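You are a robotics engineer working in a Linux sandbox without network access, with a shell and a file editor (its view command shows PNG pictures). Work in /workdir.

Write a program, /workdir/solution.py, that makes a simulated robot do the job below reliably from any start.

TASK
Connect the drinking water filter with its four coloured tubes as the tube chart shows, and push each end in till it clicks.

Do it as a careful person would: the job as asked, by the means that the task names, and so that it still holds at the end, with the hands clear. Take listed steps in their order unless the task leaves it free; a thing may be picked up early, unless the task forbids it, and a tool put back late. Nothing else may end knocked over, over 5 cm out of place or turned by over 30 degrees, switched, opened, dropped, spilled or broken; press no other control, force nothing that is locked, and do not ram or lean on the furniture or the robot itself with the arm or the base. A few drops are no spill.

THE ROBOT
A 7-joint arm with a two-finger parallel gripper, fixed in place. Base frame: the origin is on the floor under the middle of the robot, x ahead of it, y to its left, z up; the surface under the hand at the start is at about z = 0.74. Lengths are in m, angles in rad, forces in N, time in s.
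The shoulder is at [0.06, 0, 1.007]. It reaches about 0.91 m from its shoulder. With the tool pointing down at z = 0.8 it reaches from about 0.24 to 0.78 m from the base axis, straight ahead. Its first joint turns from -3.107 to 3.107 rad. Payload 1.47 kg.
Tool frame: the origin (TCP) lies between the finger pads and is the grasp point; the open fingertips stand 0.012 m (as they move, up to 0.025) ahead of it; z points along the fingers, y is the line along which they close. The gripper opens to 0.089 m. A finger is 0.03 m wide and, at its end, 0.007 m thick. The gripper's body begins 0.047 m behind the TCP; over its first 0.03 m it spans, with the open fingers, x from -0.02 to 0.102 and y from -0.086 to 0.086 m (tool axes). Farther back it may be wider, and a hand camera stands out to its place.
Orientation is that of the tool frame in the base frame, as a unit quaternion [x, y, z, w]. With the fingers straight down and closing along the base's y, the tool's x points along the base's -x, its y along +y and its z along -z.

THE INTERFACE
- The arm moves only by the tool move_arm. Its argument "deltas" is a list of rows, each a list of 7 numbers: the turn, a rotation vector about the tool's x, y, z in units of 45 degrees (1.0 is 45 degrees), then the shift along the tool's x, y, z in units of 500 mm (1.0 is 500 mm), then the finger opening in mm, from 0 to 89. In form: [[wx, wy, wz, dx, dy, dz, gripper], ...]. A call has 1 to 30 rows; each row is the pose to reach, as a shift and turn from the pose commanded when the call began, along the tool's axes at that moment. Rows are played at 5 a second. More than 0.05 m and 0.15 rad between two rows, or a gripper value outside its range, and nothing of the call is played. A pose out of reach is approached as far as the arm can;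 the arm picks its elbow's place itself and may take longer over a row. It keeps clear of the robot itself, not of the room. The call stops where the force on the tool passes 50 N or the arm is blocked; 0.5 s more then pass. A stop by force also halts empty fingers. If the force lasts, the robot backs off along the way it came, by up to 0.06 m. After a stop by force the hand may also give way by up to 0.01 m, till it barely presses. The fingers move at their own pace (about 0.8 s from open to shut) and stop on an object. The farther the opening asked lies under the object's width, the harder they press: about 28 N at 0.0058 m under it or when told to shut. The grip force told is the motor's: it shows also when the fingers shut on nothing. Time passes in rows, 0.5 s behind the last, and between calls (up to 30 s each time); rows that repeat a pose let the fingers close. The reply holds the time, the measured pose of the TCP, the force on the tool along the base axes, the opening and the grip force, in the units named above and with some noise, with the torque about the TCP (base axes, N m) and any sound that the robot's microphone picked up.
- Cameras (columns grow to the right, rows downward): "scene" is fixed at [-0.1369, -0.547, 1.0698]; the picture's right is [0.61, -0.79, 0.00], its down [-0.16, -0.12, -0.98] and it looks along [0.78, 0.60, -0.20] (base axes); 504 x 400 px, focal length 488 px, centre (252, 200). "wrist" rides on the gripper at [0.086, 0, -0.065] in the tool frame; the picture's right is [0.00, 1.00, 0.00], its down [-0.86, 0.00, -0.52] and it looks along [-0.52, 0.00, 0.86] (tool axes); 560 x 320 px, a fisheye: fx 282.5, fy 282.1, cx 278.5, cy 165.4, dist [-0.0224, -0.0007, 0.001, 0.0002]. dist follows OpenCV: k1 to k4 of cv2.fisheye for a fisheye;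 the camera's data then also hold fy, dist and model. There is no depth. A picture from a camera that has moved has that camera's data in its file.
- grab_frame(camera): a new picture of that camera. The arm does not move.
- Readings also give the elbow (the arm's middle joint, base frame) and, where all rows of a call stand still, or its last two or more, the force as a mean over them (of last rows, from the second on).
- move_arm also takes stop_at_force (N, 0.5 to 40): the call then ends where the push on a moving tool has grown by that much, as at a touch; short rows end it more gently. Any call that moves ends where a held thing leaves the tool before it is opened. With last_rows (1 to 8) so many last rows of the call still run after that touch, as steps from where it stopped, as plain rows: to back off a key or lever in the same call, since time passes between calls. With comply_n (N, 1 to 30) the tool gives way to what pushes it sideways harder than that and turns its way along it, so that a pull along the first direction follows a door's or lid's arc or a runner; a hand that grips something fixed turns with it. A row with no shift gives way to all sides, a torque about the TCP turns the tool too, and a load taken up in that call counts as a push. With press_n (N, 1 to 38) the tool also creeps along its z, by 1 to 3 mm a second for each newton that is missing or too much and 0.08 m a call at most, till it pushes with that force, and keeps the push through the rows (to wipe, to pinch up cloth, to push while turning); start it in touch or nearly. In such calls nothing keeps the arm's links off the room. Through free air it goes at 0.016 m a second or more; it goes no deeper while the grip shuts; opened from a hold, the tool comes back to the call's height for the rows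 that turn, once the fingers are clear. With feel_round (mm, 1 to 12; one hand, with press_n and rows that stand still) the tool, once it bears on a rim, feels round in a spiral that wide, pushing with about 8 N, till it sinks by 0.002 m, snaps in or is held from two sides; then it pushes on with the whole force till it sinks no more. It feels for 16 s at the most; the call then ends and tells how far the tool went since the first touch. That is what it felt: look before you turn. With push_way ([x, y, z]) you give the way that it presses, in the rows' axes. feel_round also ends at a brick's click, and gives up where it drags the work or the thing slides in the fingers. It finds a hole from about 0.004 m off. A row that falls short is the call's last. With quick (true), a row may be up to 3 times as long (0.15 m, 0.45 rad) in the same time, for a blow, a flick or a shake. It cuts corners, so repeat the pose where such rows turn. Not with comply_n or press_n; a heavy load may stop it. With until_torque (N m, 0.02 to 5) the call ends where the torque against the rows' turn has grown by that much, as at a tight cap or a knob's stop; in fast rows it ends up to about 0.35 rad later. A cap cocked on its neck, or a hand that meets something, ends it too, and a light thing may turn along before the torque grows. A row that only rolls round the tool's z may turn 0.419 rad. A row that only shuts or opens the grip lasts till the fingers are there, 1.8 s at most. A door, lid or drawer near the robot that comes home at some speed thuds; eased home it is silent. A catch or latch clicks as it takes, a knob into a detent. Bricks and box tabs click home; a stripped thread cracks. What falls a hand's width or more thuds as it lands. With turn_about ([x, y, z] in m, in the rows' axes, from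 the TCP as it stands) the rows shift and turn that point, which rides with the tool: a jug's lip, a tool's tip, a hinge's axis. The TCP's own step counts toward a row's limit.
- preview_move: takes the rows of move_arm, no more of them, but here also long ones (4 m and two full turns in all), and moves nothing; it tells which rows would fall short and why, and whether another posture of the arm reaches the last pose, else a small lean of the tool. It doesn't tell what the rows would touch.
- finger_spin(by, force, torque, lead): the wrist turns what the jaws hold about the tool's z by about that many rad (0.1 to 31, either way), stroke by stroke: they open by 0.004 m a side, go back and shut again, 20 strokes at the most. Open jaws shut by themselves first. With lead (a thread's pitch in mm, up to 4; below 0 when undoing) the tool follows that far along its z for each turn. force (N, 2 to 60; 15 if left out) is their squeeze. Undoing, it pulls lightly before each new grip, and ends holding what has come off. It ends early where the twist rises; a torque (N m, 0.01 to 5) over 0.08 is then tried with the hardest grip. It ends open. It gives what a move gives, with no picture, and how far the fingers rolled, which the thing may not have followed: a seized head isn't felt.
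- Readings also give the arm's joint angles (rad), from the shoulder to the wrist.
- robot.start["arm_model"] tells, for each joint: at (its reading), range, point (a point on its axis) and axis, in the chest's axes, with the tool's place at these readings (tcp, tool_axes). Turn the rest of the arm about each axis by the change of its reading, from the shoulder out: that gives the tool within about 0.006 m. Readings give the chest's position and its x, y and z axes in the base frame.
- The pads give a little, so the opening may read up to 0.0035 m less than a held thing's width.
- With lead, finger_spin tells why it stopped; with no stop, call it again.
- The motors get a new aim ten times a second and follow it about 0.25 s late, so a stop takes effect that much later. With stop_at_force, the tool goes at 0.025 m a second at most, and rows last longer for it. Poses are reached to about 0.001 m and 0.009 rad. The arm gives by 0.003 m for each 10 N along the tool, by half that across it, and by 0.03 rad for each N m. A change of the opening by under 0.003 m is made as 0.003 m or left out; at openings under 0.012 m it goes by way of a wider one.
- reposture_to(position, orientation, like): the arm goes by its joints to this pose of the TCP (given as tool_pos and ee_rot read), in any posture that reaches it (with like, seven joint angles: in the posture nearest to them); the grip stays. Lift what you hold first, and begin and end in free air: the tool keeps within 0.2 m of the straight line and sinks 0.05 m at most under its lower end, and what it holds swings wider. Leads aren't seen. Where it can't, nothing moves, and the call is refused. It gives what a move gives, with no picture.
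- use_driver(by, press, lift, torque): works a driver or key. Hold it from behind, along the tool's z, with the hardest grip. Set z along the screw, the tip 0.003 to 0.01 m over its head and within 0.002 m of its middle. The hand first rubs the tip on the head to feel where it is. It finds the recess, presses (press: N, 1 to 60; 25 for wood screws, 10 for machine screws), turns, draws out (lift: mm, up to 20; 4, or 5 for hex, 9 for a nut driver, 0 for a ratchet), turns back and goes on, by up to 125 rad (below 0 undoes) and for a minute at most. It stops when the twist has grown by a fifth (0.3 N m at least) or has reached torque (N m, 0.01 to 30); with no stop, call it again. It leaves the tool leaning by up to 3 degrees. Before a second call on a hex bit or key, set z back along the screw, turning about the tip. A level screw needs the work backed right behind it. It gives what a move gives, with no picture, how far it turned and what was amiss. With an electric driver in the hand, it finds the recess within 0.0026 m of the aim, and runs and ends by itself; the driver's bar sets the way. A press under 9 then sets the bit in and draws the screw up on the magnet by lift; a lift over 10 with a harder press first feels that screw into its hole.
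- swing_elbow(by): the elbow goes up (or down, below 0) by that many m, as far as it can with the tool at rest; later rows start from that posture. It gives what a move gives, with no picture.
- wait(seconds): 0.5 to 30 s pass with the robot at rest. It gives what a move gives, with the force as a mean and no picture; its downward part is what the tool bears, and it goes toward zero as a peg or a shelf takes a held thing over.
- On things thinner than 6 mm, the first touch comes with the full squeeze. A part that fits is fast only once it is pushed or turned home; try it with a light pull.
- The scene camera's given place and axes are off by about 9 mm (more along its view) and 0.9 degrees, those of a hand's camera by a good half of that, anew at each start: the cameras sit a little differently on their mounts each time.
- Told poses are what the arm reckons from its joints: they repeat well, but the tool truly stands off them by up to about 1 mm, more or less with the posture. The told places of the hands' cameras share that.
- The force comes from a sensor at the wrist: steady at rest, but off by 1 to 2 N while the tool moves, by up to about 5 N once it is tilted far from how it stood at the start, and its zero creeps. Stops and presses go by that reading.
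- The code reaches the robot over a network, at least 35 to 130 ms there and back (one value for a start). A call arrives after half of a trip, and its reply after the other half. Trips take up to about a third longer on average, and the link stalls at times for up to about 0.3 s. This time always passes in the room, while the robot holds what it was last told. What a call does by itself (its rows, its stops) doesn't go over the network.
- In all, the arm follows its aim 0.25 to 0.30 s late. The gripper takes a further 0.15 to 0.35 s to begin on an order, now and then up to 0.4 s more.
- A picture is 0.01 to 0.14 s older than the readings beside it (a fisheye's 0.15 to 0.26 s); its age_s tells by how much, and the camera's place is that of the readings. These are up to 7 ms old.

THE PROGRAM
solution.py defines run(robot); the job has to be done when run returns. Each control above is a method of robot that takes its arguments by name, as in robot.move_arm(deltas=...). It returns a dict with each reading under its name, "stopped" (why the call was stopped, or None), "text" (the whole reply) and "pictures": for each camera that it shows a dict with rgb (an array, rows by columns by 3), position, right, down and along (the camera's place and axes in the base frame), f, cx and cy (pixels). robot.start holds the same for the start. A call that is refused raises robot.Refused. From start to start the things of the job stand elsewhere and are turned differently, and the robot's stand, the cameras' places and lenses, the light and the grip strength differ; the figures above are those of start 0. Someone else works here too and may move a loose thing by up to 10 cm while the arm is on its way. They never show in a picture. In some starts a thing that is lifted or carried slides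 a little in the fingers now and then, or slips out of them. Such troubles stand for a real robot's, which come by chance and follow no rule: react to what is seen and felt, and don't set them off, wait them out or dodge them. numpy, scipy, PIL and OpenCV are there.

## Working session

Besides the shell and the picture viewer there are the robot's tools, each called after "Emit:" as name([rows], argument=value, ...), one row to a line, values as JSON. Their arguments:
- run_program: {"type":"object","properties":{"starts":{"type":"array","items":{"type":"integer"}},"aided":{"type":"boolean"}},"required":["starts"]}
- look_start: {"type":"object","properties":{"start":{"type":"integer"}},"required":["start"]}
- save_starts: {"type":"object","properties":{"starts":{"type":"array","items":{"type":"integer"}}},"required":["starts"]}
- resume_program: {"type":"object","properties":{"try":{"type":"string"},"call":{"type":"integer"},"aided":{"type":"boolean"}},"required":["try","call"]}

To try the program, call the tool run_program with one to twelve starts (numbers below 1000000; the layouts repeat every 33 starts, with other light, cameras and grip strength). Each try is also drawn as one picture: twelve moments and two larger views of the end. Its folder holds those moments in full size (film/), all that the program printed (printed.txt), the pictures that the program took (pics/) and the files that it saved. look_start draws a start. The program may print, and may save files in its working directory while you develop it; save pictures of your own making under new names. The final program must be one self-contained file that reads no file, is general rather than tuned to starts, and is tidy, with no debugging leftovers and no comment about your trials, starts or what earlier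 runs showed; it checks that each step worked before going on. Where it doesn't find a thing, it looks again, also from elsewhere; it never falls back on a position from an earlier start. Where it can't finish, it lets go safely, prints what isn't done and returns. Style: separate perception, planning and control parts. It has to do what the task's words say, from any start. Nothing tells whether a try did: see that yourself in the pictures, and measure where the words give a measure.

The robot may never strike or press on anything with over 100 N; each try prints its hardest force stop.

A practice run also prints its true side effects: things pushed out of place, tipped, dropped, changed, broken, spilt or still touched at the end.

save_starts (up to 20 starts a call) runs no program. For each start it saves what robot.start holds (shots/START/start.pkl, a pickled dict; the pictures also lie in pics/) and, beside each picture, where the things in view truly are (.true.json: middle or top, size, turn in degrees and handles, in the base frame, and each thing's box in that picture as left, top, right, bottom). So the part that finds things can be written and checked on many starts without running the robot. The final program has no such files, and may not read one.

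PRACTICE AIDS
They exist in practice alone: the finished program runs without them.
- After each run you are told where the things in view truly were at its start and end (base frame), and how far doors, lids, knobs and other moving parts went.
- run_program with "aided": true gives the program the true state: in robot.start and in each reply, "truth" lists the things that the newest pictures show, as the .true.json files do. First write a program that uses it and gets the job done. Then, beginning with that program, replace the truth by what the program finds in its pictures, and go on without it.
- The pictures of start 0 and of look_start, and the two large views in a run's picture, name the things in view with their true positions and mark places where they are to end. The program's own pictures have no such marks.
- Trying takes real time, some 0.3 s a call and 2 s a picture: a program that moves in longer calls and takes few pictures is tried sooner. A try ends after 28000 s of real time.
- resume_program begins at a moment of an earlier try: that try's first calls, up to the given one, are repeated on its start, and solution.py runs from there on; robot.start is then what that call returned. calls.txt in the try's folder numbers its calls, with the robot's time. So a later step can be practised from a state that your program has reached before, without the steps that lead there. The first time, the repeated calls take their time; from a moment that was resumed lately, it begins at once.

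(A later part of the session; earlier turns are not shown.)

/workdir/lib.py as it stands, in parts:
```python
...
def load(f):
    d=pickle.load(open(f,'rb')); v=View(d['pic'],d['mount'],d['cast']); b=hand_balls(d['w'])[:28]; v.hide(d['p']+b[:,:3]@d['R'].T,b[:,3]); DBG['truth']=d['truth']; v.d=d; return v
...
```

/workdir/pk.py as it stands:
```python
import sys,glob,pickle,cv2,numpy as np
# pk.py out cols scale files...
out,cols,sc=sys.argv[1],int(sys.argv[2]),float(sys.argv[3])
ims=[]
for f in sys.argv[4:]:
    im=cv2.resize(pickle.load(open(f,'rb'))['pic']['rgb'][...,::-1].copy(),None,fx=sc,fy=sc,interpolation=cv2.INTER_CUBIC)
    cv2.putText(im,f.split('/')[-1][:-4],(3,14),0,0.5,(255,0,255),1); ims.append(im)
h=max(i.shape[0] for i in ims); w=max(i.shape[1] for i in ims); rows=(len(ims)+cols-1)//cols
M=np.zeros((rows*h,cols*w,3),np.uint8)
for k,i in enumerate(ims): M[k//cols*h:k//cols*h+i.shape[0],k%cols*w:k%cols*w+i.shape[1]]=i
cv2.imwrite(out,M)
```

Emit:
run_program(starts=[4], aided=true)

```text
start 4: the program ran to its end; ended at 543 s after 252 calls; force stops 1, the hardest at 68 N; side effects: none; picture: runs/012_start4/film.png
truly, at the start (base frame, m): red tube middle [0.544, -0.366, 0.744]; red tube end middle [0.444, -0.369, 0.747], turned -76.0 degrees; red tube end middle [0.455, -0.411, 0.747], turned -76.0 degrees; yellow tube middle [0.586, 0.316, 0.744]; yellow tube end middle [0.457, 0.296, 0.747], turned -72.0 degrees; yellow tube end middle [0.471, 0.255, 0.747], turned -71.0 degrees; green tube middle [0.491, -0.244, 0.744]; green tube end middle [0.363, -0.225, 0.747], turned -89.0 degrees; green tube end middle [0.364, -0.269, 0.747], turned -89.0 degrees; blue tube middle [0.477, 0.349, 0.744]; blue tube end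 middle [0.38, 0.372, 0.747], turned -90.0 degrees; blue tube end middle [0.379, 0.328, 0.747], turned -91.0 degrees; drinking water filter middle [0.549, 0.005, 0.778], turned -88.0 degrees
truly, at the end (base frame, m): red tube middle [0.515, 0.188, 0.901]; red tube end middle [0.471, 0.188, 0.822], turned -16.0 degrees; red tube end middle [0.507, 0.183, 0.794], turned -15.0 degrees; yellow tube middle [0.549, -0.009, 0.905]; yellow tube end middle [0.625, -0.117, 0.822], turned 65.0 degrees; yellow tube end middle [0.545, 0.13, 0.822], turned -116.0 degrees; green tube middle [0.533, -0.177, 0.882]; green tube end middle [0.553, -0.12, 0.823], turned -136.0 degrees; green tube end middle [0.518, -0.082, 0.769], turned -127.0 degrees; blue tube middle [0.478, 0.349, 0.744]; blue tube end middle [0.38, 0.372, 0.747], turned -90.0 degrees; blue tube end middle [0.379, 0.328, 0.747], turned -91.0 degrees; drinking water filter middle [0.549, 0.005, 0.778], turned -88.0 degrees
.3653 0.8156] [156  48  -1] err [-51.3  22.4 -50.6] F [0.4, -0.4, 0.2] T [0.01, 0.01, -0.02] w 0.0304 q [-2.6 -1.3  3.   0.7 -2.4 -1.7  0.8] el 1.03 out of reach, approached as far as the arm can: row 1 (row 1: joint 3, 6 at its end (1 is at the shoulder); short by 0.022 m and 0.0 rad) stops so far: 1, the hardest at 68 N
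   t=528.3 [0.4464 0.3145 0.8332] [150  33   0] err [-0.5 -0.4 -0. ] F [0.5, -0.2, -0.2] T [0.02, 0.07, 0.0] w 0.0304 q [-2.5 -1.2  2.7  0.9 -2.3 -1.6  0.7] el 1.08 stops so far: 1, the hardest at 68 N
   t=531.0 [0.3762 0.3548 0.8574] [150 -12   0] err [-0.7 -0.5  0.2] F [-0.1, 0.2, 0.1] T [-0.04, 0.01, -0.01] w 0.0304 q [-1.6 -0.8  2.2  1.5 -2.7 -1.   1.1] el 1.19 stops so far: 1, the hardest at 68 N
 END found blue m0.87 [0.3749 0.3722 0.7463] az+90 -90 tilt 88.5 err [ 0.3  0.2 -0.5] true yaw -90.0 tilt 90
 END found blue m0.87 [0.3743 0.3284 0.7472] az+90 -91 tilt 89.7 err [0.7 0.3 0.3] true yaw -91.0 tilt 90
 plan None
   t=535.0 [0.4932 0.3688 0.8166] [176   1   0] err [-20.1  -2.5   6.9] F [-0.1, 0.3, -0.2] T [-0.04, 0.01, 0.0] w 0.0304 q [-2.3 -1.3  2.4  0.4 -2.4 -1.5  0.6] el 1.04 out of reach, approached as far as the arm can: row 7 (row 7: the arm is stretched; short by 0.021 m and 0.087 rad) stops so far: 1, the hardest at 68 N
 END take flat blue m0.87 [0.3754 0.3715 0.7478] az+90 -90 tilt 90.0 err [ 0.8 -0.5  0.8] true yaw -90.0 tilt 90
   t=536.0 [0.4944 0.3689 0.8147] [176   1  -1] err [-19.8  -3.5  47.2] F [-0.1, 0.4, -0.1] T [-0.06, 0.0, 0.0] w 0.0304 q [-2.3 -1.3  2.4  0.5 -2.4 -1.5  0.6] el 1.04 out of reach, approached as far as the arm can: row 1 (row 1: the arm is stretched; short by 0.007 m and 0.017 rad) stops so far: 1, the hardest at 68 N
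blue tube: something is in the fingers' way
   t=537.4 [0.4946 0.3686 0.8146] [176   1  -1] err [ 0.2 -0.3 -0.1] F [0.0, 0.2, -0.1] T [-0.04, 0.01, 0.0] w 0.0304 q [-2.3 -1.3  2.4  0.5 -2.4 -1.5  0.6] el 1.04 stops so far: 1, the hardest at 68 N
   t=539.8 [0.4935 0.366  0.8583] [176   1  -1] err [ -2.5  -1.9 -36.4] F [0.0, 0.3, -0.1] T [-0.06, 0.01, 0.0] w 0.0304 q [-2.3 -1.3  2.   0.5 -2.1 -1.6  0.5] el 1.06 out of reach, approached as far as the arm can: row 2 (row 2: joint 6 at its end (1 is at the shoulder); short by 0.009 m and 0.0 rad) stops so far: 1, the hardest at 68 N
   t=543.2 [0.3482 0.0005 1.0998] [170   0   0] err [-1.8  0.5 -0.2] F [0.3, 0.2, -0.3] T [-0.04, 0.06, 0.0] w 0.0304 q [-1.3 -0.3  1.   1.8 -2.9 -1.5 -0.2] el 1.29 stops so far: 1, the hardest at 68 N
```

```bash
cd /workdir && cat > lg.py <<'E'
import sys,re
# lg.py run [t0 t1] : without times only the notes; with times everything, compactly
f=sys.argv[1]; import glob; f=glob.glob(f'runs/{f}*/printed.txt')[0]
t0,t1=(float(sys.argv[2]),float(sys.argv[3])) if len(sys.argv)>2 else (None,None)
t=0; n=0
for l in open(f):
    l=re.sub(r' +',' ',l.rstrip()); l=re.sub(r'stops so far: \d+, the hardest at \d+ N','',l).replace('[ ','[').replace(' ]',']')
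    l=l.replace('the force on the tool changed by as much as was asked; the commanded pose now lies on the row\'s line, as far along as the tool got','TOUCH').replace('; the commanded pose is now the measured one','').replace('out of reach, approached as far as the arm can: ','OOR ')
    m=re.match(r' t=([\d.]+)',l)
    if m: t=float(m[1])
    if t0 is None:
        if m and not re.search('OOR|limit|block|left|slip|thud|lost',l) or l.startswith(' h '): continue
        if m: l=re.sub(r' err.* q ',' q ',l)
        print(('' if m else '%4.0f'%t)+l[:210])
    elif t0<=t<=t1: print(re.sub(r' T \[.*?\]','',l)[:300])
E
python3 lg.py 012
```

```text
   2search 0.45 [0.555 0.005 0.816 0.052]
  20cal 24 0.24 0.45 [4.1 -0.2 -10. -0.9 0.3 4.9] [0.5481 0.0055 0.8167 0.032]
  26 END found yellow m0.87 [0.4519 0.2948 0.747] az+90 -72 tilt 88.1 err [0.1 0.5 0.1] true yaw -72.0 tilt 90
  26 END found yellow m0.85 [0.4658 0.2532 0.7484] az+90 -71 tilt 89.9 err [-0. -0.1 1.4] true yaw -71.0 tilt 90
  26 plan (np.float64(4.1), np.float64(1.9), np.float64(45.0), array([199., 45., -0.]), 1)
  31 END take flat yellow m0.79 [0.4663 0.2536 0.7478] az+90 -72 tilt 89.9 err [0.4 0.3 0.8] true yaw -71.0 tilt 90
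  49 first CARBON IN 158 1
  52 END held yellow m0.00 [0.5435 0.1311 0.9367] az+90 -112 tilt 23.4 err [0.5 0.3 -0.3] true yaw -112.0 tilt 24
  52 areas {1: 40, -1: 0}
  52 aim 2 [-0.4 -0.1 0. -1.2] [-0.3 -0.1 0.]
  73 plug yellow 0.85 0.5
  73 PLUGGED yellow CARBON IN True 0.0005
  73 END plug yellow m0.00 [0.5438 0.1303 0.8167] az+90 -90 tilt 0.0 err [-1.2 0.3 0.1] true yaw -112.0 tilt 0
  78 END found yellow m0.81 [0.6042 0.1579 0.77] az+90 17 tilt 21.4 err [-0.4 0.7 1.1] true yaw -108.0 tilt 22
  78 second SEDIMENT OUT 1.4 0.5 25.0 [107. -46. 0.] -101 -82
  81 END take yellow m0.83 [0.6043 0.158 0.7698] az+90 17 tilt 20.9 err [-0.3 0.8 0.8] true yaw -108.0 tilt 22
 104 END held yellow m0.00 [0.6235 -0.1171 0.8865] az+90 7 tilt 3.3 err [-0.6 0.2 0.9] true yaw 65.0 tilt 4
 104 aim 4 [0.5 -0.4 0. 0.] [0.7 -0.4 0.]
 125 plug yellow 0.82 1.0
 125 PLUGGED yellow SEDIMENT OUT True 0.001
 125 END plug yellow m0.00 [0.6247 -0.1175 0.8167] az+90 -90 tilt 0.0 err [-0.3 -0.5 0.1] true yaw 64.0 tilt 0
 130 END found green m0.90 [0.3594 -0.268 0.7453] az+90 -89 tilt 86.8 err [0.8 1.1 -1.4] true yaw -89.0 tilt 90
 130 END found green m0.89 [0.3585 -0.224 0.7464] az+90 -89 tilt 87.6 err [0.9 1.1 -0.3] true yaw -89.0 tilt 90
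 130 plan None
 136 END take flat green m0.00 [0.3594 -0.268 0.7478] az+90 -89 tilt 90.0 err [0.8 1.1 0.8] true yaw -89.0 tilt 90
 136green tube: the end is not where it was
 146 END found green m0.90 [0.3591 -0.2678 0.7479] az+90 -90 tilt 90.6 err [0.5 1.2 0.8] true yaw -89.0 tilt 90
 146 END found green m0.89 [0.3584 -0.2247 0.7483] az+90 -88 tilt 91.9 err [0.8 0.4 1.1] true yaw -89.0 tilt 90
 146 plan (np.float64(4.3), np.float64(1.0), np.float64(39.0), array([-178., 53., -0.]), -1)
 150 END take flat green m0.90 [0.3588 -0.2249 0.7478] az+90 -89 tilt 90.0 err [1.2 0.2 0.8] true yaw -89.0 tilt 90
 167 first CARBON OUT 135 -1
 179 END held green m0.00 [0.5515 -0.1203 0.9366] az+90 -136 tilt 17.0 err [-0.4 -0.4 1.7] true yaw -137.0 tilt 18
 179 areas {1: 0, -1: 172}
 179 aim 2 [-0.8 0.4 0. 0.7] [-0.9 0.4 0.]
 t=191.9 [0.5387 -0.1062 0.8354] [134 -41 -1] q [-2.3 -0.2 2.1 2.4 -1.6 0.2 -1.] el 1.28 heard: snap  stopped in row 4: the force on the tool passed its limit at 68 N (the readings are from after the stop)
 200 plug green 0.79 1.5
 200 PLUGGED green CARBON OUT True 0.0015000000000000005
 200 END plug green m0.00 [0.5518 -0.1194 0.8167] az+90 -90 tilt 0.0 err [-1.2 0.6 -0.9] true yaw -138.0 tilt 1
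 214 END found green m0.76 [0.6142 -0.1193 0.7654] az+90 103 tilt 47.2 err [-0.7 0.8 1.1] true yaw 138.0 tilt 52
 214green tube: the free end cannot be reached
 268green tube: no loose end was found
 t=324.4 [0.5252 -0.3331 0.8428] [-3 -27 0] q [-3.1 -1.4 1.6 1.1 1. 1.9 -1.] el 1.05 OOR row 6 (row 6: joint 1 at its end (1 is at the shoulder); short by 0.023 m and 0.052 rad) 
 328green tube: no loose end was found
 t=336.1 [0.5614 -0.2308 0.8923] [-11 -32 0] q [-3.1 -1.4 1.6 0.8 1.1 2.2 -0.7] el 1.07 OOR row 12 (row 12: joint 1 at its end (1 is at the shoulder); short by 0.004 m and 0.087 rad) 
 t=337.0 [0.5606 -0.2288 0.8912] [-13 -32 0] q [-3.1 -1.4 1.6 0.8 1.1 2.2 -0.7] el 1.07 OOR row 1 (row 1: joint 1 at its end (1 is at the shoulder); short by 0.003 m and 0.087 rad) 
 337 END found green m0.75 [0.561 -0.1272 0.8232] az+90 73 tilt 0.3 err [8. -7.2 5.6] true yaw -137.0 tilt 0
 337 second POLISH IN 1.9 0.6 32.0 [-66. -32. 0.] 149 158
 t=340.4 [0.562 -0.2232 0.8909] [-16 -32 0] q [-3.1 -1.3 1.6 0.8 1.1 2.2 -0.6] el 1.07 OOR row 1 (row 1: joint 1 at its end (1 is at the shoulder); short by 0.003 m and 0.07 rad) 
 340 END take green m0.74 [0.5624 -0.1291 0.8249] az+90 -132 tilt 3.9 err [9.7 -9.3 7.3] true yaw -137.0 tilt 0
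 t=341.7 [0.5626 -0.2119 0.8877] [-22 -32 -1] q [-3.1 -1.3 1.6 0.8 1.1 2.2 -0.5] el 1.07 OOR row 2 (row 2: joint 1 at its end (1 is at the shoulder); short by 0.005 m and 0.087 rad) 
 342green tube: something is in the fingers' way
 352 END found red m0.89 [0.4393 -0.3697 0.7466] az+90 -76 tilt 87.0 err [0.6 0.6 -0.1] true yaw -76.0 tilt 90
 352 END found red m0.88 [0.4499 -0.4123 0.7469] az+90 -76 tilt 88.6 err [0.1 0. 0.1] true yaw -76.0 tilt 90
 352 plan (np.float64(3.7), np.float64(1.5), np.float64(39.0), array([-166., 48., -0.]), -1)
 360 END take flat red m0.87 [0.4396 -0.3695 0.7478] az+90 -76 tilt 90.0 err [0.9 0.8 0.8] true yaw -76.0 tilt 90
 378 first SUPPLY -105 -1
 383 END held red m0.00 [0.4707 0.1867 0.937] az+90 -15 tilt 17.1 err [0.2 0.3 1.1] true yaw -16.0 tilt 18
 383 areas {1: 8, -1: 339}
 383 aim 1 [-0.1 0.5 0. -0.] [-0.1 0.5 0.]
 401 plug red 0.82 1.0
 401 PLUGGED red SUPPLY True 0.001
 401 END plug red m0.00 [0.4707 0.1882 0.8167] az+90 -90 tilt 0.0 err [-0.3 0.2 0.1] true yaw -15.0 tilt 0
 412 END found red m0.87 [0.5027 0.1836 0.7968] az+90 -121 tilt 11.9 err [-0.3 1.1 1.1] true yaw -16.0 tilt 12
 412 second SEDIMENT IN 1.4 0.9 25.0 [35. -30. 12.] -12 -60
 417 END take red m0.88 [0.5027 0.1834 0.7969] az+90 -122 tilt 12.1 err [-0.3 0.8 1.1] true yaw -16.0 tilt 12
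 432 END held red m0.00 [0.6173 0.1323 0.8863] az+90 31 tilt 3.3 err [6.1 -9.4 0.7] true yaw -112.0 tilt 4
 432 aim 1 [0.3 0.4 0. -0.] [0.3 0.4 0.]
 462 plug red 0.0 -3.0
 462 PLUGGED red SEDIMENT IN False None
 462 END plug red m0.00 [0.6169 0.1327 0.8167] az+90 -90 tilt 0.0 err [112.9 -46.3 21.1] true yaw -17.0 tilt 13
 469 END found blue m0.89 [0.3743 0.3719 0.748] az+90 -90 tilt 90.0 err [-0.3 -0.1 0.9] true yaw -90.0 tilt 90
 469 END found blue m0.89 [0.374 0.3281 0.7464] az+90 -91 tilt 88.6 err [0.4 0. -0.5] true yaw -91.0 tilt 90
 469 plan (np.float64(2.4), np.float64(1.2), np.float64(45.0), array([180., 45., 0.]), -1)
 t=472.4 [0.3533 0.4077 0.8336] [-50 34 0] q [-1. -2. 1.2 1.8 1.4 1.9 1.2] el 0.90 OOR row 3 (row 3: the arm would meet the robot's body; short by 0.002 m and 0.157 rad) 
 472 END take flat blue m0.90 [0.3739 0.3721 0.7478] az+90 -91 tilt 90.1 err [-0.7 0. 0.8] true yaw -90.0 tilt 90
 t=477.1 [0.3922 0.3725 0.7928] [-168 44 -1] q [-1.8 -1.6 1.5 1.2 1.6 2.4 3.1] el 1.00 OOR row 20 (row 20: joint 7 at its end (1 is at the shoulder); short by 0.004 m and 0.105 rad) 
 477blue tube: something is in the fingers' way
 t=479.4 [0.3929 0.3736 0.7954] [-167 44 -1] q [-1.8 -1.6 1.4 1.2 1.6 2.4 3.1] el 1.00 OOR row 1 (row 1: joint 7 at its end (1 is at the shoulder); short by 0.035 m and 0.0 rad) 
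 485 END found blue m0.88 [0.3747 0.3721 0.7471] az+90 -91 tilt 88.4 err [0.1 0. 0.3] true yaw -90.0 tilt 90
 485 END found blue m0.87 [0.3745 0.3282 0.7451] az+90 -91 tilt 86.6 err [0.9 0.1 -1.6] true yaw -91.0 tilt 90
 485 plan (np.float64(2.4), np.float64(1.2), np.float64(39.0), array([179., 49., 0.]), -1)
 t=492.2 [0.3885 0.3532 0.8369] [5 14 0] q [-1. -2. 1.2 2.2 1.8 1.9 -0.] el 0.90 OOR row 23 (row 23: the arm would meet the robot's body; short by 0.001 m and 0.087 rad) 
 492 END take flat blue m0.92 [0.3746 0.3715 0.7478] az+90 -90 tilt 90.1 err [-0. -0.5 0.8] true yaw -90.0 tilt 90
 t=493.1 [0.3885 0.3531 0.8369] [6 14 0] q [-1. -2. 1.2 2.2 1.8 1.9 -0.1] el 0.90 OOR row 1 (row 1: the arm would meet the robot's body; short by 0.001 m and 0.087 rad) 
 493blue tube: something is in the fingers' way
 t=499.2 [0.3693 0.3514 0.9143] [6 14 0] q [-1. -1.9 1.1 2.2 1.6 1.9 -0.1] el 0.94 OOR row 1 (row 1: the arm would meet the robot's body; short by 0.024 m and 0.087 rad) 
 502 END found blue m0.89 [0.3738 0.3717 0.7473] az+90 -90 tilt 91.9 err [-0.8 -0.2 0.1] true yaw -90.0 tilt 90
 502 END found blue m0.89 [0.3733 0.3285 0.7472] az+90 -92 tilt 92.3 err [-0.3 0.3 -0.] true yaw -91.0 tilt 90
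 502 plan None
 502blue tube: no end can be reached
 515 END found blue m0.90 [0.3746 0.3713 0.7474] az+90 -90 tilt 89.3 err [-0. -0.7 0.5] true yaw -90.0 tilt 90
 515 END found blue m0.90 [0.374 0.3281 0.7477] az+90 -91 tilt 90.8 err [0.4 -0. 0.7] true yaw -91.0 tilt 90
 515 plan (np.float64(2.4), np.float64(1.2), np.float64(39.0), array([180., 50., 0.]), -1)
 t=523.0 [0.3865 0.368 0.8129] [155 48 0] q [-2.6 -1.3 3. 0.7 -2.4 -1.7 0.8] el 1.03 OOR row 26 (row 26: joint 3, 6 at its end (1 is at the shoulder); short by 0.004 m and 0.105 rad) 
 523 END take flat blue m0.92 [0.3747 0.3711 0.7478] az+90 -90 tilt 90.0 err [0.1 -0.9 0.8] true yaw -90.0 tilt 90
 t=524.0 [0.3861 0.3678 0.8125] [156 48 -1] q [-2.6 -1.3 3. 0.7 -2.4 -1.7 0.8] el 1.03 OOR row 1 (row 1: joint 3, 6 at its end (1 is at the shoulder); short by 0.006 m and 0.087 rad) 
 524blue tube: something is in the fingers' way
 t=526.2 [0.3886 0.3653 0.8156] [156 48 -1] q [-2.6 -1.3 3. 0.7 -2.4 -1.7 0.8] el 1.03 OOR row 1 (row 1: joint 3, 6 at its end (1 is at the shoulder); short by 0.022 m and 0.0 rad) 
 531 END found blue m0.87 [0.3749 0.3722 0.7463] az+90 -90 tilt 88.5 err [0.3 0.2 -0.5] true yaw -90.0 tilt 90
 531 END found blue m0.87 [0.3743 0.3284 0.7472] az+90 -91 tilt 89.7 err [0.7 0.3 0.3] true yaw -91.0 tilt 90
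 531 plan None
 t=535.0 [0.4932 0.3688 0.8166] [176 1 0] q [-2.3 -1.3 2.4 0.4 -2.4 -1.5 0.6] el 1.04 OOR row 7 (row 7: the arm is stretched; short by 0.021 m and 0.087 rad) 
 535 END take flat blue m0.87 [0.3754 0.3715 0.7478] az+90 -90 tilt 90.0 err [0.8 -0.5 0.8] true yaw -90.0 tilt 90
 t=536.0 [0.4944 0.3689 0.8147] [176 1 -1] q [-2.3 -1.3 2.4 0.5 -2.4 -1.5 0.6] el 1.04 OOR row 1 (row 1: the arm is stretched; short by 0.007 m and 0.017 rad) 
 536blue tube: something is in the fingers' way
 t=539.8 [0.4935 0.366 0.8583] [176 1 -1] q [-2.3 -1.3 2. 0.5 -2.1 -1.6 0.5] el 1.06 OOR row 2 (row 2: joint 6 at its end (1 is at the shoulder); short by 0.009 m and 0.0 rad) 
```

View /workdir/runs/012_start4/film.png

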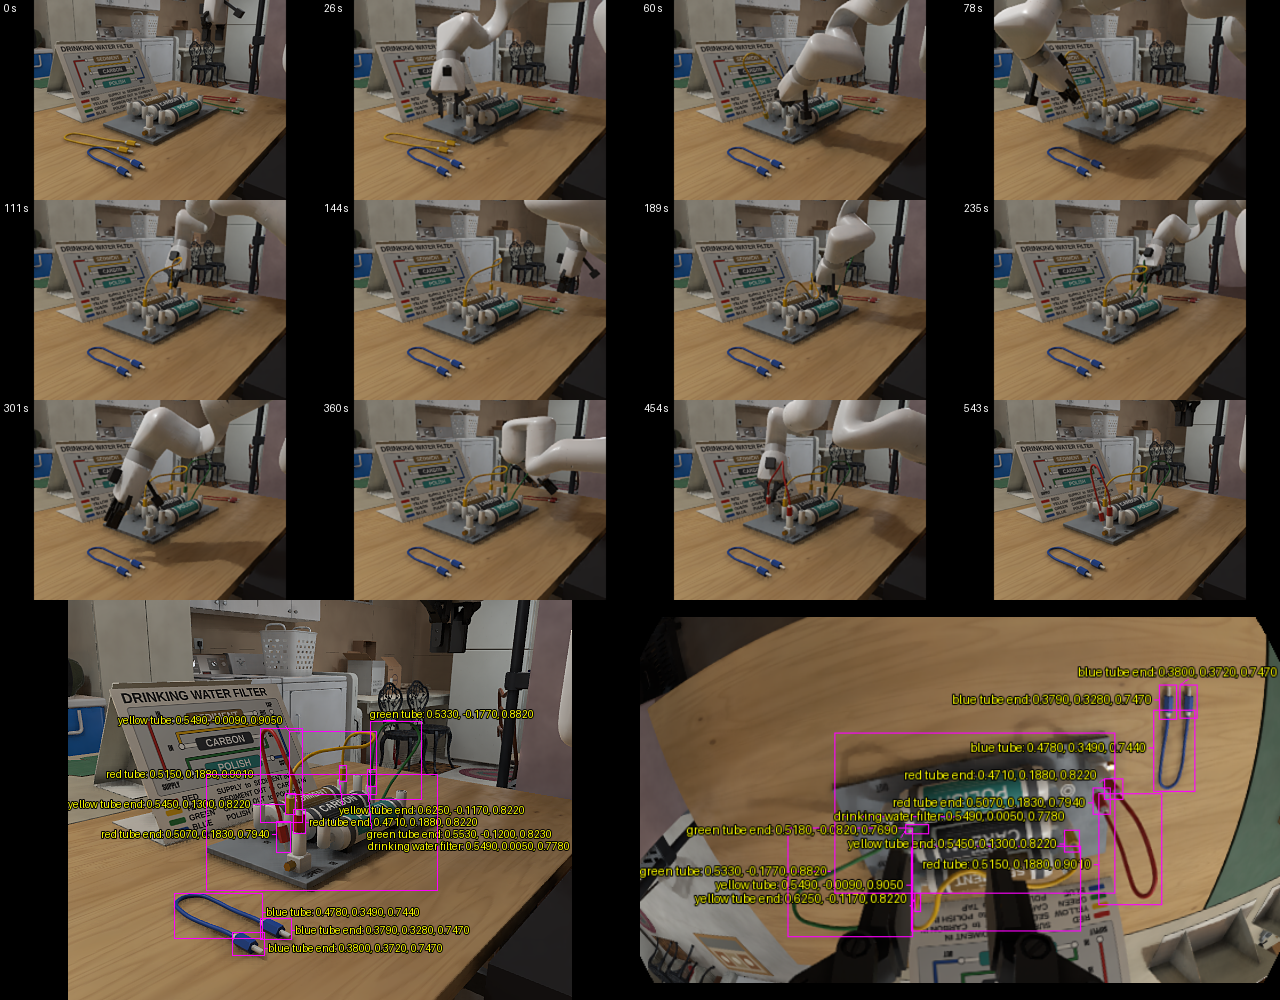

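```bash
cd /workdir && python3 lg.py 012 0 200 | grep -v "^ END\|^ h " | cut -c1-170; ls runs/012_start4/*.pkl | head -40 | xargs -n1 basename | tr '\n' ' '
```

```text
 t=2.4 [0.5911 0.0228 1.068] [-141 8 0] err [0.1 0.2 -0.2] F [-0.1, -0.1, -0.1] w 0.0304 q [-0.4 0.4 0.6 1.3 -0.3 1.6 2.7] el 1.27
search 0.45 [0.555 0.005 0.816 0.052]
 t=5.9 [0.5487 -0.1459 0.9341] [-140 -12 0] err [-0.4 -0. -0.] F [-0.1, 0.0, 0.1] w 0.0304 q [-0.8 0.1 0.4 2.1 0.2 0.9 2.] el 1.29
 t=10.1 [0.5391 -0.0937 0.8977] [-60 18 0] err [0.1 0.7 0.6] F [-0.3, 0.0, 0.0] w 0.0304 q [-0.7 0. 0.6 2.3 -0.4 0.7 1.3] el 1.30
 t=13.0 [0.512 0.0048 0.9375] [0 18 0] err [0.1 -0.2 0.6] F [-0.2, 0.1, 0.2] w 0.0304 q [-0.4 -0.2 0.4 2.5 0.2 0.6 -0.1] el 1.30
 t=15.9 [0.5243 0.1044 0.8974] [60 18 0] err [-0.1 -0. 0.3] F [-0.1, 0.2, -0.1] w 0.0304 q [-0.2 -0. 0.3 2.3 0.4 0.7 -1.2] el 1.30
 t=20.2 [0.5339 0.1559 0.9346] [140 -12 0] err [-0.6 0. 0.5] F [-0.3, 0.1, 0.0] w 0.0304 q [-0. 0.1 0.4 2.1 -0.3 0.9 -1.9] el 1.30
cal 24 0.24 0.45 [4.1 -0.2 -10. -0.9 0.3 4.9] [0.5481 0.0055 0.8167 0.032]
 t=23.4 [0.4622 0.2863 0.858] [135 -12 0] err [-0.4 0.3 -0.] F [-0.2, 0.0, 0.1] w 0.0304 q [0.1 0.3 0.6 2.1 -0.5 0.9 -1.3] el 1.28
 t=26.1 [0.5195 0.2289 0.8342] [135 33 0] err [-0.3 0.1 0.2] F [0.3, -0.3, 0.1] w 0.0304 q [-0.3 0.6 0.7 1.8 0.1 1.1 -2.1] el 1.22
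 plan (np.float64(4.1), np.float64(1.9), np.float64(45.0), array([199., 45., -0.]), 1)
 t=31.3 [0.4876 0.2608 0.8105] [199 45 0] err [-0.1 0.2 0.2] F [0.0, -1.0, -0.1] w 0.0304 q [0.1 1.1 0.7 1. -0.3 1.9 -2.7] el 1.10
 t=33.9 [0.4878 0.261 0.7703] [198 45 0] err [-0.3 0.2 0.6] F [0.1, -0.7, 0.3] w 0.0304 q [0.1 1.2 0.7 1. -0.4 1.9 -2.7] el 1.08
 t=36.0 [0.4878 0.2609 0.7694] [198 45 0] err [-0.3 0.1 -0.3] F [-0.1, -0.9, 0.2] w 0.0167 q [0.1 1.2 0.7 1. -0.4 1.9 -2.7] el 1.08
 t=49.1 [0.5239 0.2732 1.0803] [198 -22 0] err [-0.1 0.5 0.5] F [-0.3, 0.3, -0.2] w 0.0167 q [-0.4 -0.1 0.9 1.9 0.1 0.9 -3.] el 1.30
 first CARBON IN 158 1
 t=52.3 [0.5328 0.1356 0.9666] [158 -22 0] err [-0.5 0.7 0.1] F [-0.4, 0.3, 0.0] w 0.0167 q [-0.7 -0.2 1. 2.3 -0.1 0.7 -2.3] el 1.30
 areas {1: 40, -1: 0}
 aim 2 [-0.4 -0.1 0. -1.2] [-0.3 -0.1 0.]
 t=54.5 [0.5227 0.1393 0.8624] [158 -45 0] err [-0.3 0.4 -0.1] F [-0.6, 0.3, 0.1] w 0.0167 q [-1.2 -0.6 1.6 2.6 -0.4 0. -1.7] el 1.24
 t=56.5 [0.5237 0.1386 0.8534] [158 -45 0] err [0.7 -0.3 14.9] F [0.2, 0.2, 0.5] w 0.0167 q [-1.3 -0.7 1.7 2.6 -0.4 -0. -1.7] el 1.24 stopped in row 7: TOUCH
 t=59.7 [0.5232 0.1391 0.8436] [157 -47 0] err [-0.5 0.5 -9.8] F [-0.4, 0.6, 0.9] w 0.0167 q [-1.3 -0.7 1.7 2.6 -0.4 -0.1 -1.6] el 1.22 the tool went since the first touc
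 t=61.1 [0.523 0.1393 0.8435] [157 -47 0] err [-0.2 0.1 4.9] F [-5.0, -0.3, 12.3] w 0.0167 q [-1.3 -0.7 1.7 2.6 -0.4 -0.1 -1.6] el 1.22
 t=62.5 [0.524 0.1391 0.8399] [157 -48 -1] err [1.3 -0. 6.3] F [-2.2, -1.0, 12.9] w 0.0167 q [-1.3 -0.8 1.7 2.6 -0.4 -0.1 -1.6] el 1.21
 t=64.0 [0.5241 0.1387 0.8377] [156 -48 -1] err [1.7 -0.3 9.1] F [-5.0, -1.5, 21.5] w 0.0167 q [-1.3 -0.8 1.7 2.6 -0.4 -0.1 -1.6] el 1.21 heard: snap
 t=64.9 [0.5241 0.1386 0.8378] [156 -48 -1] err [0. -0.1 0.1] F [-1.1, 0.3, 1.0] w 0.0167 q [-1.3 -0.8 1.7 2.6 -0.4 -0.1 -1.6] el 1.21
 t=66.9 [0.5241 0.1386 0.8378] [156 -48 -1] err [0. -0.1 0.1] F [-1.0, 0.2, 0.5] w 0.0308 q [-1.3 -0.8 1.7 2.6 -0.4 -0.1 -1.6] el 1.21
 t=72.8 [0.4492 0.1696 0.9111] [156 -48 -1] err [0.5 -0.5 -0.3] F [-0.9, 0.3, 0.4] w 0.0308 q [-0.5 -0.5 1.1 2.7 -0.8 0.4 -1.4] el 1.27
 plug yellow 0.85 0.5
 PLUGGED yellow CARBON IN True 0.0005
 t=74.7 [0.5336 0.2187 0.8733] [150 -39 0] err [0.5 0.5 0.3] F [-0.7, 0.1, 0.3] w 0.0308 q [-1.5 -0.4 2. 2.3 -0.6 0.5 -1.5] el 1.27
 t=77.8 [0.5858 0.248 0.8732] [90 -39 0] err [0.7 -0.2 0.2] F [-0.9, -0.3, 0.2] w 0.0308 q [-2. -1. 2.3 1.2 0.1 1.5 -1.1] el 1.14
 second SEDIMENT OUT 1.4 0.5 25.0 [107. -46. 0.] -101 -82
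 t=80.6 [0.5888 0.2072 0.8183] [107 -46 0] err [-0.4 0.2 -0.] F [-1.0, -0.2, 0.2] w 0.0308 q [-1.8 -1. 2.3 1.6 -0.1 1.1 -1.2] el 1.15
 t=83.2 [0.5976 0.1807 0.789] [107 -46 0] err [0.3 0.1 -0.2] F [-1.0, -0.1, 0.4] w 0.0308 q [-1.9 -1. 2.3 1.7 -0.1 1. -1.2] el 1.14
 t=85.3 [0.5977 0.1808 0.7891] [107 -46 0] err [0.4 0.2 -0.1] F [-0.8, -0.2, 0.7] w 0.0167 q [-1.9 -1. 2.3 1.7 -0.1 1. -1.2] el 1.14
 t=96.9 [0.6163 0.0283 0.9164] [-19 3 0] err [0.6 -0.3 -0.7] F [0.0, -0.1, -0.5] w 0.0167 q [-2.1 -0.6 1.9 1.8 0.6 1.1 -0.] el 1.23
 t=104.5 [0.6253 -0.1307 0.9137] [-82 -22 0] err [-0.5 -0. -0.2] F [0.3, 0.4, -0.3] w 0.0167 q [-2.8 -0.8 2.1 1.4 1. 1.7 0.7] el 1.18
 aim 4 [0.5 -0.4 0. 0.] [0.7 -0.4 0.]
 t=106.1 [0.6264 -0.1325 0.8655] [-83 -25 0] err [-0.3 0.1 -0.6] F [0.3, 0.0, -0.1] w 0.0167 q [-2.9 -0.9 2.1 1.4 1. 1.6 0.6] el 1.17
 t=108.3 [0.6267 -0.1324 0.8556] [-83 -25 0] err [0. 0.2 13.5] F [0.0, 0.2, 0.4] w 0.0167 q [-2.9 -0.9 2.1 1.4 1.1 1.6 0.6] el 1.16 stopped in row 8: TOUCH
 t=109.7 [0.6269 -0.133 0.8548] [-83 -25 0] err [0.2 -0.6 4.2] F [-2.3, 0.9, 7.3] w 0.0167 q [-2.9 -0.9 2.1 1.4 1.1 1.6 0.6] el 1.16
 t=111.1 [0.6267 -0.1327 0.85] [-83 -25 0] err [0.2 -0.4 4.4] F [-1.1, -0.1, 6.7] w 0.0167 q [-2.9 -0.9 2.1 1.4 1.1 1.6 0.6] el 1.16
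 t=112.5 [0.6271 -0.1329 0.8493] [-82 -26 0] err [0.7 -0.6 8.7] F [-4.6, 2.0, 14.8] w 0.0167 q [-2.9 -0.9 2.1 1.4 1.1 1.6 0.6] el 1.16
 t=114.0 [0.6268 -0.1329 0.8487] [-82 -26 0] err [0.9 -0.8 13.1] F [-5.3, 1.7, 20.9] w 0.0167 q [-2.9 -0.9 2.1 1.4 1.1 1.6 0.6] el 1.16
 t=115.4 [0.6267 -0.1333 0.8475] [-82 -26 1] err [1.3 -1.4 16.9] F [-4.8, 2.2, 27.0] w 0.0167 q [-2.9 -0.9 2.1 1.4 1.1 1.6 0.6] el 1.16
 t=116.8 [0.6266 -0.1328 0.8425] [-82 -26 1] err [1.7 -1.1 16.9] F [-5.0, 2.7, 27.8] w 0.0167 q [-2.9 -0.9 2.1 1.4 1.1 1.6 0.6] el 1.16 heard: snap
 t=117.6 [0.6266 -0.1329 0.8425] [-82 -26 1] err [0. -0.1 0.] F [0.5, -0.2, 0.4] w 0.0167 q [-2.9 -0.9 2.1 1.4 1.1 1.6 0.6] el 1.15
 t=119.4 [0.6266 -0.1328 0.8426] [-82 -26 1] err [0. 0. 0.1] F [0.3, 0.0, 0.0] w 0.0308 q [-2.9 -0.9 2.1 1.4 1.1 1.6 0.6] el 1.15
 t=124.6 [0.6315 -0.1801 0.9414] [-82 -26 1] err [-0.6 0.5 -0.] F [0.3, 0.0, 0.0] w 0.0308 q [-3.1 -0.9 2.1 1.1 1. 1.8 0.7] el 1.16
 plug yellow 0.82 1.0
 PLUGGED yellow SEDIMENT OUT True 0.001
 t=127.5 [0.3623 -0.2571 0.8569] [-105 -12 0] err [-0.4 0.1 -1.1] F [0.0, 0.2, -0.2] w 0.0308 q [-2.4 -0.7 1.5 2.3 0.9 1.3 0.4] el 1.23
 t=130.2 [0.3834 -0.1789 0.8333] [-105 33 1] err [-0.3 0.1 -0.7] F [-0.6, -0.4, 0.0] w 0.0308 q [-1.7 -1.3 1.6 2.6 1. 0.9 0.9] el 1.08
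 plan None
 t=136.1 [0.5265 -0.2668 0.8111] [-179 2 0] err [-0.3 -0.4 -0.8] F [-0.2, 0.2, -0.2] w 0.0308 q [-2.6 -1.2 1.7 1.8 1.2 1.4 1.9] el 1.10
green tube: the end is not where it was
 t=137.8 [0.5265 -0.2668 0.8111] [-179 2 0] err [-0.3 -0.4 -0.8] F [-0.3, -0.1, -0.1] w 0.0308 q [-2.6 -1.2 1.7 1.8 1.2 1.4 1.9] el 1.10
 t=141.6 [0.5285 -0.2667 0.8916] [-179 2 0] err [-0.8 -0.3 -0.2] F [-0.2, 0.0, -0.5] w 0.0308 q [-2.6 -1.1 1.6 1.8 1.1 1.5 2.] el 1.13
 t=143.8 [0.3596 -0.2453 0.8545] [-180 -12 0] err [-0.3 0.5 -1.6] F [-0.1, 0.0, 0.0] w 0.0308 q [-2.2 -1.1 1.3 2.5 1.3 1.3 1.5] el 1.16
 t=146.5 [0.4405 -0.2459 0.8308] [-180 33 0] err [-0.3 -0.1 -1.3] F [0.2, -0.6, -0.1] w 0.0308 q [-2.6 -1.3 1.7 1.7 0.8 1.7 2.] el 1.08
 plan (np.float64(4.3), np.float64(1.0), np.float64(39.0), array([-178., 53., -0.]), -1)
 t=149.9 [0.3835 -0.2239 0.8078] [-178 52 0] err [-0.2 0.1 -0.7] F [0.0, -0.9, -0.2] w 0.0308 q [-2.6 -1.4 1.8 1.7 0.6 1.8 2.] el 1.04
 t=152.4 [0.3821 -0.2239 0.7679] [-179 51 0] err [-0.2 0.4 -0.9] F [0.0, -0.7, -0.3] w 0.0308 q [-2.6 -1.5 1.8 1.7 0.7 1.7 2.] el 1.03
 t=154.2 [0.382 -0.2239 0.768] [-178 51 0] err [-0.3 0.4 -0.8] F [0.3, -0.7, 0.0] w 0.0167 q [-2.6 -1.5 1.8 1.7 0.7 1.7 2.] el 1.03
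 t=167.3 [0.4174 -0.2227 1.0776] [-179 -22 0] err [-1.6 0.1 -0.7] F [-0.3, 0.4, -0.5] w 0.0167 q [-2.1 -0.9 0.9 2.2 1.1 1.6 1.8] el 1.21
 first CARBON OUT 135 -1
 t=173.9 [0.4966 -0.1522 1.0774] [19 -22 0] err [-1.2 0.2 -0.9] F [-0.2, -0.5, -0.5] w 0.0167 q [-2.6 -0.4 2.1 1.4 0. 1.8 -0.8] el 1.27
 t=179.1 [0.5427 -0.1116 0.9648] [135 -22 0] err [-1.2 -0.4 -0.1] F [-0.5, 0.3, -0.4] w 0.0167 q [-2.3 0.2 2.1 2.3 -0.6 0.8 -2.1] el 1.30
 areas {1: 0, -1: 172}
 aim 2 [-0.8 0.4 0. 0.7] [-0.9 0.4 0.]
 t=181.3 [0.5371 -0.1051 0.8627] [135 -39 0] err [-0.4 0.1 -0.3] F [-1.2, 0.4, 0.2] w 0.0167 q [-2.3 -0.1 2.1 2.5 -1.4 0.3 -1.3] el 1.30
 t=183.5 [0.5377 -0.1057 0.8524] [135 -39 0] err [0.2 -0.5 13.4] F [-0.6, 0.2, 0.5] w 0.0167 q [-2.4 -0.1 2.2 2.4 -1.4 0.3 -1.2] el 1.29 stopped in row 8: TOUCH
 t=184.9 [0.5381 -0.1056 0.851] [135 -40 0] err [0.5 0.1 3.6] F [-3.0, -0.5, 8.3] w 0.0167 q [-2.4 -0.2 2.2 2.4 -1.4 0.3 -1.2] el 1.29
 t=186.3 [0.538 -0.1054 0.8465] [135 -40 0] err [0.7 0.3 4.1] F [-3.9, -0.5, 9.9] w 0.0167 q [-2.4 -0.2 2.2 2.4 -1.4 0.2 -1.1] el 1.29
 t=187.7 [0.5381 -0.1056 0.8454] [135 -40 0] err [1.1 0.2 8.] F [-5.6, 0.7, 17.1] w 0.0167 q [-2.4 -0.2 2.2 2.4 -1.5 0.2 -1.1] el 1.29
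 t=189.2 [0.5387 -0.106 0.8445] [134 -40 -1] err [2.3 -0.3 12.1] F [-7.4, 0.9, 25.2] w 0.0167 q [-2.4 -0.2 2.1 2.4 -1.5 0.2 -1.1] el 1.29
 t=190.6 [0.5392 -0.1063 0.8406] [134 -41 -1] err [3.5 -0.7 13.2] F [-6.9, -0.4, 27.6] w 0.0167 q [-2.3 -0.2 2.1 2.4 -1.5 0.2 -1.] el 1.29
 t=191.9 [0.5387 -0.1062 0.8354] [134 -41 -1] err [3.7 -0.5 13.] F [-1.0, -0.7, 0.4] w 0.0167 q [-2.3 -0.2 2.1 2.4 -1.6 0.2 -1.] el 1.28 heard: snap  stopped in row 4: th
 t=192.8 [0.5387 -0.1062 0.8354] [134 -41 -1] err [0. 0. 0.] F [-1.4, -0.3, 0.1] w 0.0167 q [-2.3 -0.2 2.1 2.4 -1.6 0.2 -1.] el 1.28 
 t=194.8 [0.5387 -0.1062 0.8355] [134 -41 -1] err [0. 0. 0.1] F [-1.2, -0.1, 0.7] w 0.0308 q [-2.3 -0.2 2.1 2.4 -1.6 0.2 -1.] el 1.28 
 t=200.0 [0.488 -0.0563 0.9188] [134 -41 -1] err [0.7 -0.4 0.2] F [-0.9, -0.4, 0.3] w 0.0308 q [-2.2 0.4 2.3 2.6 -1.4 0.8 -1.3] el 1.29 
 plug green 0.79 1.5
 PLUGGED green CARBON OUT True 0.0015000000000000005
001_find_filter_wrist.pkl 002_survey_wrist.pkl 003_survey_wrist.pkl 004_survey_wrist.pkl 005_survey_wrist.pkl 006_survey_wrist.pkl 007_locate_wrist.pkl 008_locate_wrist.pkl 009_take_wrist.pkl 010_plug_first_wrist.pkl 011_insert_wrist.pkl 012_locate_wrist.pkl 013_locate_wrist.pkl 014_take_wrist.pkl 015_plug_second_wrist.pkl 016_insert_wrist.pkl 017_locate_wrist.pkl 018_locate_wrist.pkl 019_take_wrist.pkl 020_locate_wrist.pkl 021_locate_wrist.pkl 022_take_wrist.pkl 023_plug_first_wrist.pkl 024_insert_wrist.pkl 025_locate_wrist.pkl 026_locate_wrist.pkl 027_locate_wrist.pkl 028_locate_wrist.pkl 029_locate_wrist.pkl 030_locate_wrist.pkl 031_locate_wrist.pkl 032_locate_wrist.pkl 033_locate_wrist.pkl 034_locate_wrist.pkl 035_locate_wrist.pkl 036_locate_wrist.pkl 037_locate_wrist.pkl 038_locate_wrist.pkl 039_locate_wrist.pkl 040_locate_wrist.pkl 
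```

```bash
cd /workdir && python3 -c "
import pickle
s=pickle.load(open('shots/4/start.pkl','rb'))
import pprint; pprint.pprint(s['arm_model'],width=200); print(s.keys())"
```

```text
{'at': [-0.74211, -0.20892, 0.36198, 2.04012, 0.07679, 1.29887, 2.73353],
 'axis': [[0.0, 0.0, 1.0], [0.6758, 0.7371, 0.0], [-0.1528, 0.1401, 0.9783], [0.3767, 0.9234, -0.0734], [0.884, -0.382, -0.2696], [0.3968, 0.9179, 0.0005], [-0.0007, 0.0008, -1.0]],
 'point': [[0.06, 0.0, 0.0], [0.06, 0.0, 0.0], [0.0152, 0.0411, 0.2866], [0.0632, 0.0223, 0.2968], [0.3874, -0.1114, 0.2789], [0.3874, -0.1114, 0.2789], [0.4571, -0.1415, 0.1818]],
 'range': [[-3.05433, 3.05433], [-2.02458, 2.05949], [-3.05433, 3.05433], [-0.05236, 3.15905], [-3.05433, 3.05433], [-1.65806, 3.10669], [-3.05433, 3.05433]],
 'slides': [False, False, False, False, False, False, False],
 'tcp': [0.457, -0.1413, 0.032],
 'tool_axes': [[-1.0, 0.0, 0.0007], [0.0, 1.0, 0.0008], [-0.0007, 0.0008, -1.0]]}
dict_keys(['stopped', 'text', 't', 'tool_pos', 'ee_rot', 'contact_force', 'ft_torque', 'gripper_width', 'grip_force', 'joint angles', 'elbow', 'chest position', 'chest axes', 'pictures', 'arm_model'])
```

```bash
cd /workdir && python3 lg.py 012 0 200 | grep "^ h " | tr '\n' ' '; echo; python3 lg.py 012 383 463 | cut -c1-190; python3 pk.py viz/a.png 3 0.9 runs/012_start4/01[059]*.pkl runs/012_start4/02[346]*.pkl;  ls runs/012_start4/*.pkl | tail -n +60 | xargs -n1 basename | tr '\n' ' '
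```

```text
 h [0.6 -0.4 13.9]  h [0.9 -0.1 4.9]  h [2.1 -0.7 -0.6]  h [-0.2 0.3 12.6]  h [-0.2 0.3 12.6]  h [0.1 0.2 -0.4]  h [0.3 -0.5 12.4]  h [0.3 -0.5 12.4]  h [1.8 -1.4 -4.] 
 t=384.9 [0.4653 0.168 0.8627] [-105 -39 0] err [-0.2 -0.9 -0.1] F [0.3, 0.2, -0.4] w 0.0167 q [-1.5 -1.5 1.4 2.5 1.9 2. 1.] el 1.05 
 t=387.2 [0.4656 0.1687 0.8511] [-105 -39 0] err [0.1 -0.2 12.3] F [0.2, 0.5, -0.8] w 0.0167 q [-1.5 -1.5 1.4 2.5 1.9 2. 1.] el 1.05  stopped in row 9: TOUCH
 h [0.2 -0.3 11.4]
 h [0.2 -0.3 11.4]
 t=388.6 [0.4659 0.1684 0.8501] [-105 -39 0] err [0.3 -0.3 4.] F [-1.5, 0.2, 7.1] w 0.0167 q [-1.5 -1.5 1.4 2.5 1.9 2. 1.] el 1.05 
 t=390.1 [0.4657 0.1683 0.846] [-105 -39 0] err [0.2 -0.5 4.9] F [-2.9, -0.1, 8.8] w 0.0167 q [-1.5 -1.5 1.4 2.5 2. 2. 1.] el 1.05 
 t=391.6 [0.4659 0.1682 0.8441] [-105 -40 0] err [0.7 -0.6 8.] F [-5.0, -0.1, 16.1] w 0.0167 q [-1.5 -1.5 1.4 2.5 2. 2. 1.] el 1.05 
 t=393.0 [0.4657 0.1683 0.8396] [-105 -40 1] err [1. -0.4 8.5] F [-0.2, 0.2, 15.3] w 0.0167 q [-1.5 -1.5 1.4 2.5 2. 2. 1.] el 1.05 heard: snap 
 h [0.5 -0.3 0.2]
 t=393.8 [0.4657 0.1683 0.8396] [-105 -40 0] err [0. 0. 0.] F [0.7, 0.3, 0.1] w 0.0167 q [-1.5 -1.5 1.4 2.5 2. 2. 1.] el 1.04 
 t=395.6 [0.4657 0.1683 0.8396] [-105 -40 0] err [0. 0. 0.] F [0.5, 0.4, 0.2] w 0.0308 q [-1.5 -1.5 1.4 2.5 2. 2. 1.] el 1.04 
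 t=400.8 [0.4468 0.0995 0.9239] [-105 -40 0] err [0. -0.8 -0.1] F [0.2, 0.3, -0.1] w 0.0308 q [-1.7 -1.4 1.2 2.5 1.7 2.2 0.9] el 1.08 
 plug red 0.82 1.0
 PLUGGED red SUPPLY True 0.001
 END plug red m0.00 [0.4707 0.1882 0.8167] az+90 -90 tilt 0.0 err [-0.3 0.2 0.1] true yaw -15.0 tilt 0
 t=407.6 [0.5196 0.2288 1.0127] [60 -39 0] err [0.3 -0.8 0.1] F [-0.1, -0.6, 0.1] w 0.0308 q [-2. -1.2 1.5 0.8 0.7 2.3 -1.1] el 1.11 
 t=409.4 [0.5374 0.2384 0.9005] [60 -39 0] err [-0.3 -0.5 0.2] F [-0.5, -0.6, 0.1] w 0.0308 q [-2. -1.4 1.6 1. 0.8 2.1 -1.1] el 1.06 
 t=412.1 [0.492 0.2441 0.9008] [105 -39 0] err [-0.1 -0.8 0.5] F [-0.8, 0.0, 0.1] w 0.0308 q [-1.3 -1.5 1.5 1.8 0.8 1.5 -1.8] el 1.04 
 END found red m0.87 [0.5027 0.1836 0.7968] az+90 -121 tilt 11.9 err [-0.3 1.1 1.1] true yaw -16.0 tilt 12
 second SEDIMENT IN 1.4 0.9 25.0 [35. -30. 12.] -12 -60
 t=416.9 [0.5414 0.1923 0.8551] [35 -30 12] err [0.2 -0.5 -0.1] F [0.1, -0.3, -0.2] w 0.0308 q [-2.1 -1.3 1.7 1.1 1.1 2.1 -0.8] el 1.07 
 END take red m0.88 [0.5027 0.1834 0.7969] az+90 -122 tilt 12.1 err [-0.3 0.8 1.1] true yaw -16.0 tilt 12
 t=419.5 [0.52 0.1873 0.8218] [35 -31 12] err [-0.5 -0.7 0.5] F [0.2, -0.5, -0.2] w 0.0308 q [-2. -1.4 1.7 1.3 1.1 2.1 -0.8] el 1.06 
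 t=421.5 [0.52 0.1872 0.8218] [35 -31 13] err [-0.5 -0.8 0.5] F [0.4, -0.4, -0.2] w 0.0148 q [-2. -1.4 1.7 1.3 1.1 2.1 -0.8] el 1.06 
 t=430.4 [0.6104 0.1325 0.9167] [-49 -12 0] err [0.5 -0.2 0.4] F [0.0, 0.0, -0.5] w 0.0148 q [-2.1 -1.3 1.4 1.5 1.3 1.9 0.4] el 1.10 
 t=432.4 [0.6237 0.1213 0.9141] [-60 -22 0] err [0.8 -0.1 -0.4] F [0.1, -0.1, -0.6] w 0.0148 q [-2.3 -1.2 1.6 1.4 1.4 2. 0.6] el 1.11 
 END held red m0.00 [0.6173 0.1323 0.8863] az+90 31 tilt 3.3 err [6.1 -9.4 0.7] true yaw -112.0 tilt 4
 aim 1 [0.3 0.4 0. -0.] [0.3 0.4 0.]
 t=433.9 [0.6239 0.1205 0.8662] [-60 -25 0] err [-0.2 0.2 -0.5] F [-0.1, -0.1, -0.4] w 0.0148 q [-2.3 -1.3 1.6 1.4 1.5 2. 0.5] el 1.09 
 t=435.8 [0.624 0.1203 0.8585] [-60 -25 0] err [-0.1 0. 15.8] F [0.1, 0.0, 0.2] w 0.0148 q [-2.3 -1.3 1.6 1.4 1.5 2. 0.5] el 1.09  stopped in row 7: TOUCH
 h [-0.1 -0. 14.8]
 t=446.6 [0.6215 0.1252 0.842] [-58 -26 0] err [-2.5 4.9 -16.5] F [-0.1, 0.0, 0.7] w 0.0148 q [-2.3 -1.3 1.7 1.4 1.5 1.9 0.5] el 1.09 the tool went since the first touch: [-0.0027, 0.0048, -
 h [-3.2 5.1 -1.5]
 t=448.0 [0.6216 0.1249 0.8419] [-58 -26 0] err [0.1 -0.3 4.9] F [-2.6, 0.4, 9.2] w 0.0148 q [-2.3 -1.3 1.7 1.4 1.5 1.9 0.5] el 1.09 
 t=449.4 [0.6217 0.1247 0.8418] [-58 -27 0] err [0.5 -0.5 9.8] F [-5.7, 0.9, 18.1] w 0.0148 q [-2.3 -1.3 1.7 1.4 1.5 1.9 0.5] el 1.09 
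 t=450.8 [0.6216 0.1247 0.8418] [-58 -27 0] err [0.9 -0.6 14.8] F [-7.1, 0.3, 26.2] w 0.0148 q [-2.3 -1.3 1.7 1.4 1.5 1.9 0.5] el 1.09 
 t=452.3 [0.6216 0.1245 0.8417] [-58 -27 1] err [1.6 -0.9 19.7] F [-7.9, 1.8, 34.7] w 0.0148 q [-2.3 -1.3 1.7 1.4 1.5 1.9 0.5] el 1.09 
 t=453.7 [0.6216 0.1244 0.8416] [-58 -27 1] err [2.4 -1.1 24.6] F [-9.3, 1.2, 43.0] w 0.0148 q [-2.3 -1.3 1.7 1.4 1.5 1.9 0.5] el 1.09 
 t=454.5 [0.6216 0.1242 0.8417] [-58 -27 1] err [0. -0.2 0.1] F [0.2, -0.1, 0.4] w 0.0148 q [-2.3 -1.3 1.7 1.4 1.5 1.9 0.5] el 1.09 
 t=456.3 [0.6216 0.1243 0.8417] [-58 -27 1] err [0. -0.1 0.1] F [0.5, 0.1, -0.1] w 0.0304 q [-2.3 -1.3 1.7 1.4 1.5 1.9 0.5] el 1.09 
 t=461.5 [0.647 0.0809 0.9389] [-58 -27 1] err [-0.3 -0.3 -0.5] F [0.3, 0.0, -0.1] w 0.0304 q [-2.5 -1.2 1.7 1.1 1.4 2.1 0.6] el 1.12 
 plug red 0.0 -3.0
 PLUGGED red SEDIMENT IN False None
 END plug red m0.00 [0.6169 0.1327 0.8167] az+90 -90 tilt 0.0 err [112.9 -46.3 21.1] true yaw -17.0 tilt 13
060_take_wrist.pkl 061_plug_first_wrist.pkl 062_insert_wrist.pkl 063_locate_wrist.pkl 064_locate_wrist.pkl 065_take_wrist.pkl 066_plug_second_wrist.pkl 067_insert_wrist.pkl 068_locate_wrist.pkl 069_locate_wrist.pkl 070_take_wrist.pkl 071_locate_wrist.pkl 072_locate_wrist.pkl 073_take_wrist.pkl 074_locate_wrist.pkl 075_locate_wrist.pkl 076_locate_wrist.pkl 077_locate_wrist.pkl 078_take_wrist.pkl 079_locate_wrist.pkl 080_locate_wrist.pkl 081_take_wrist.pkl 
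```

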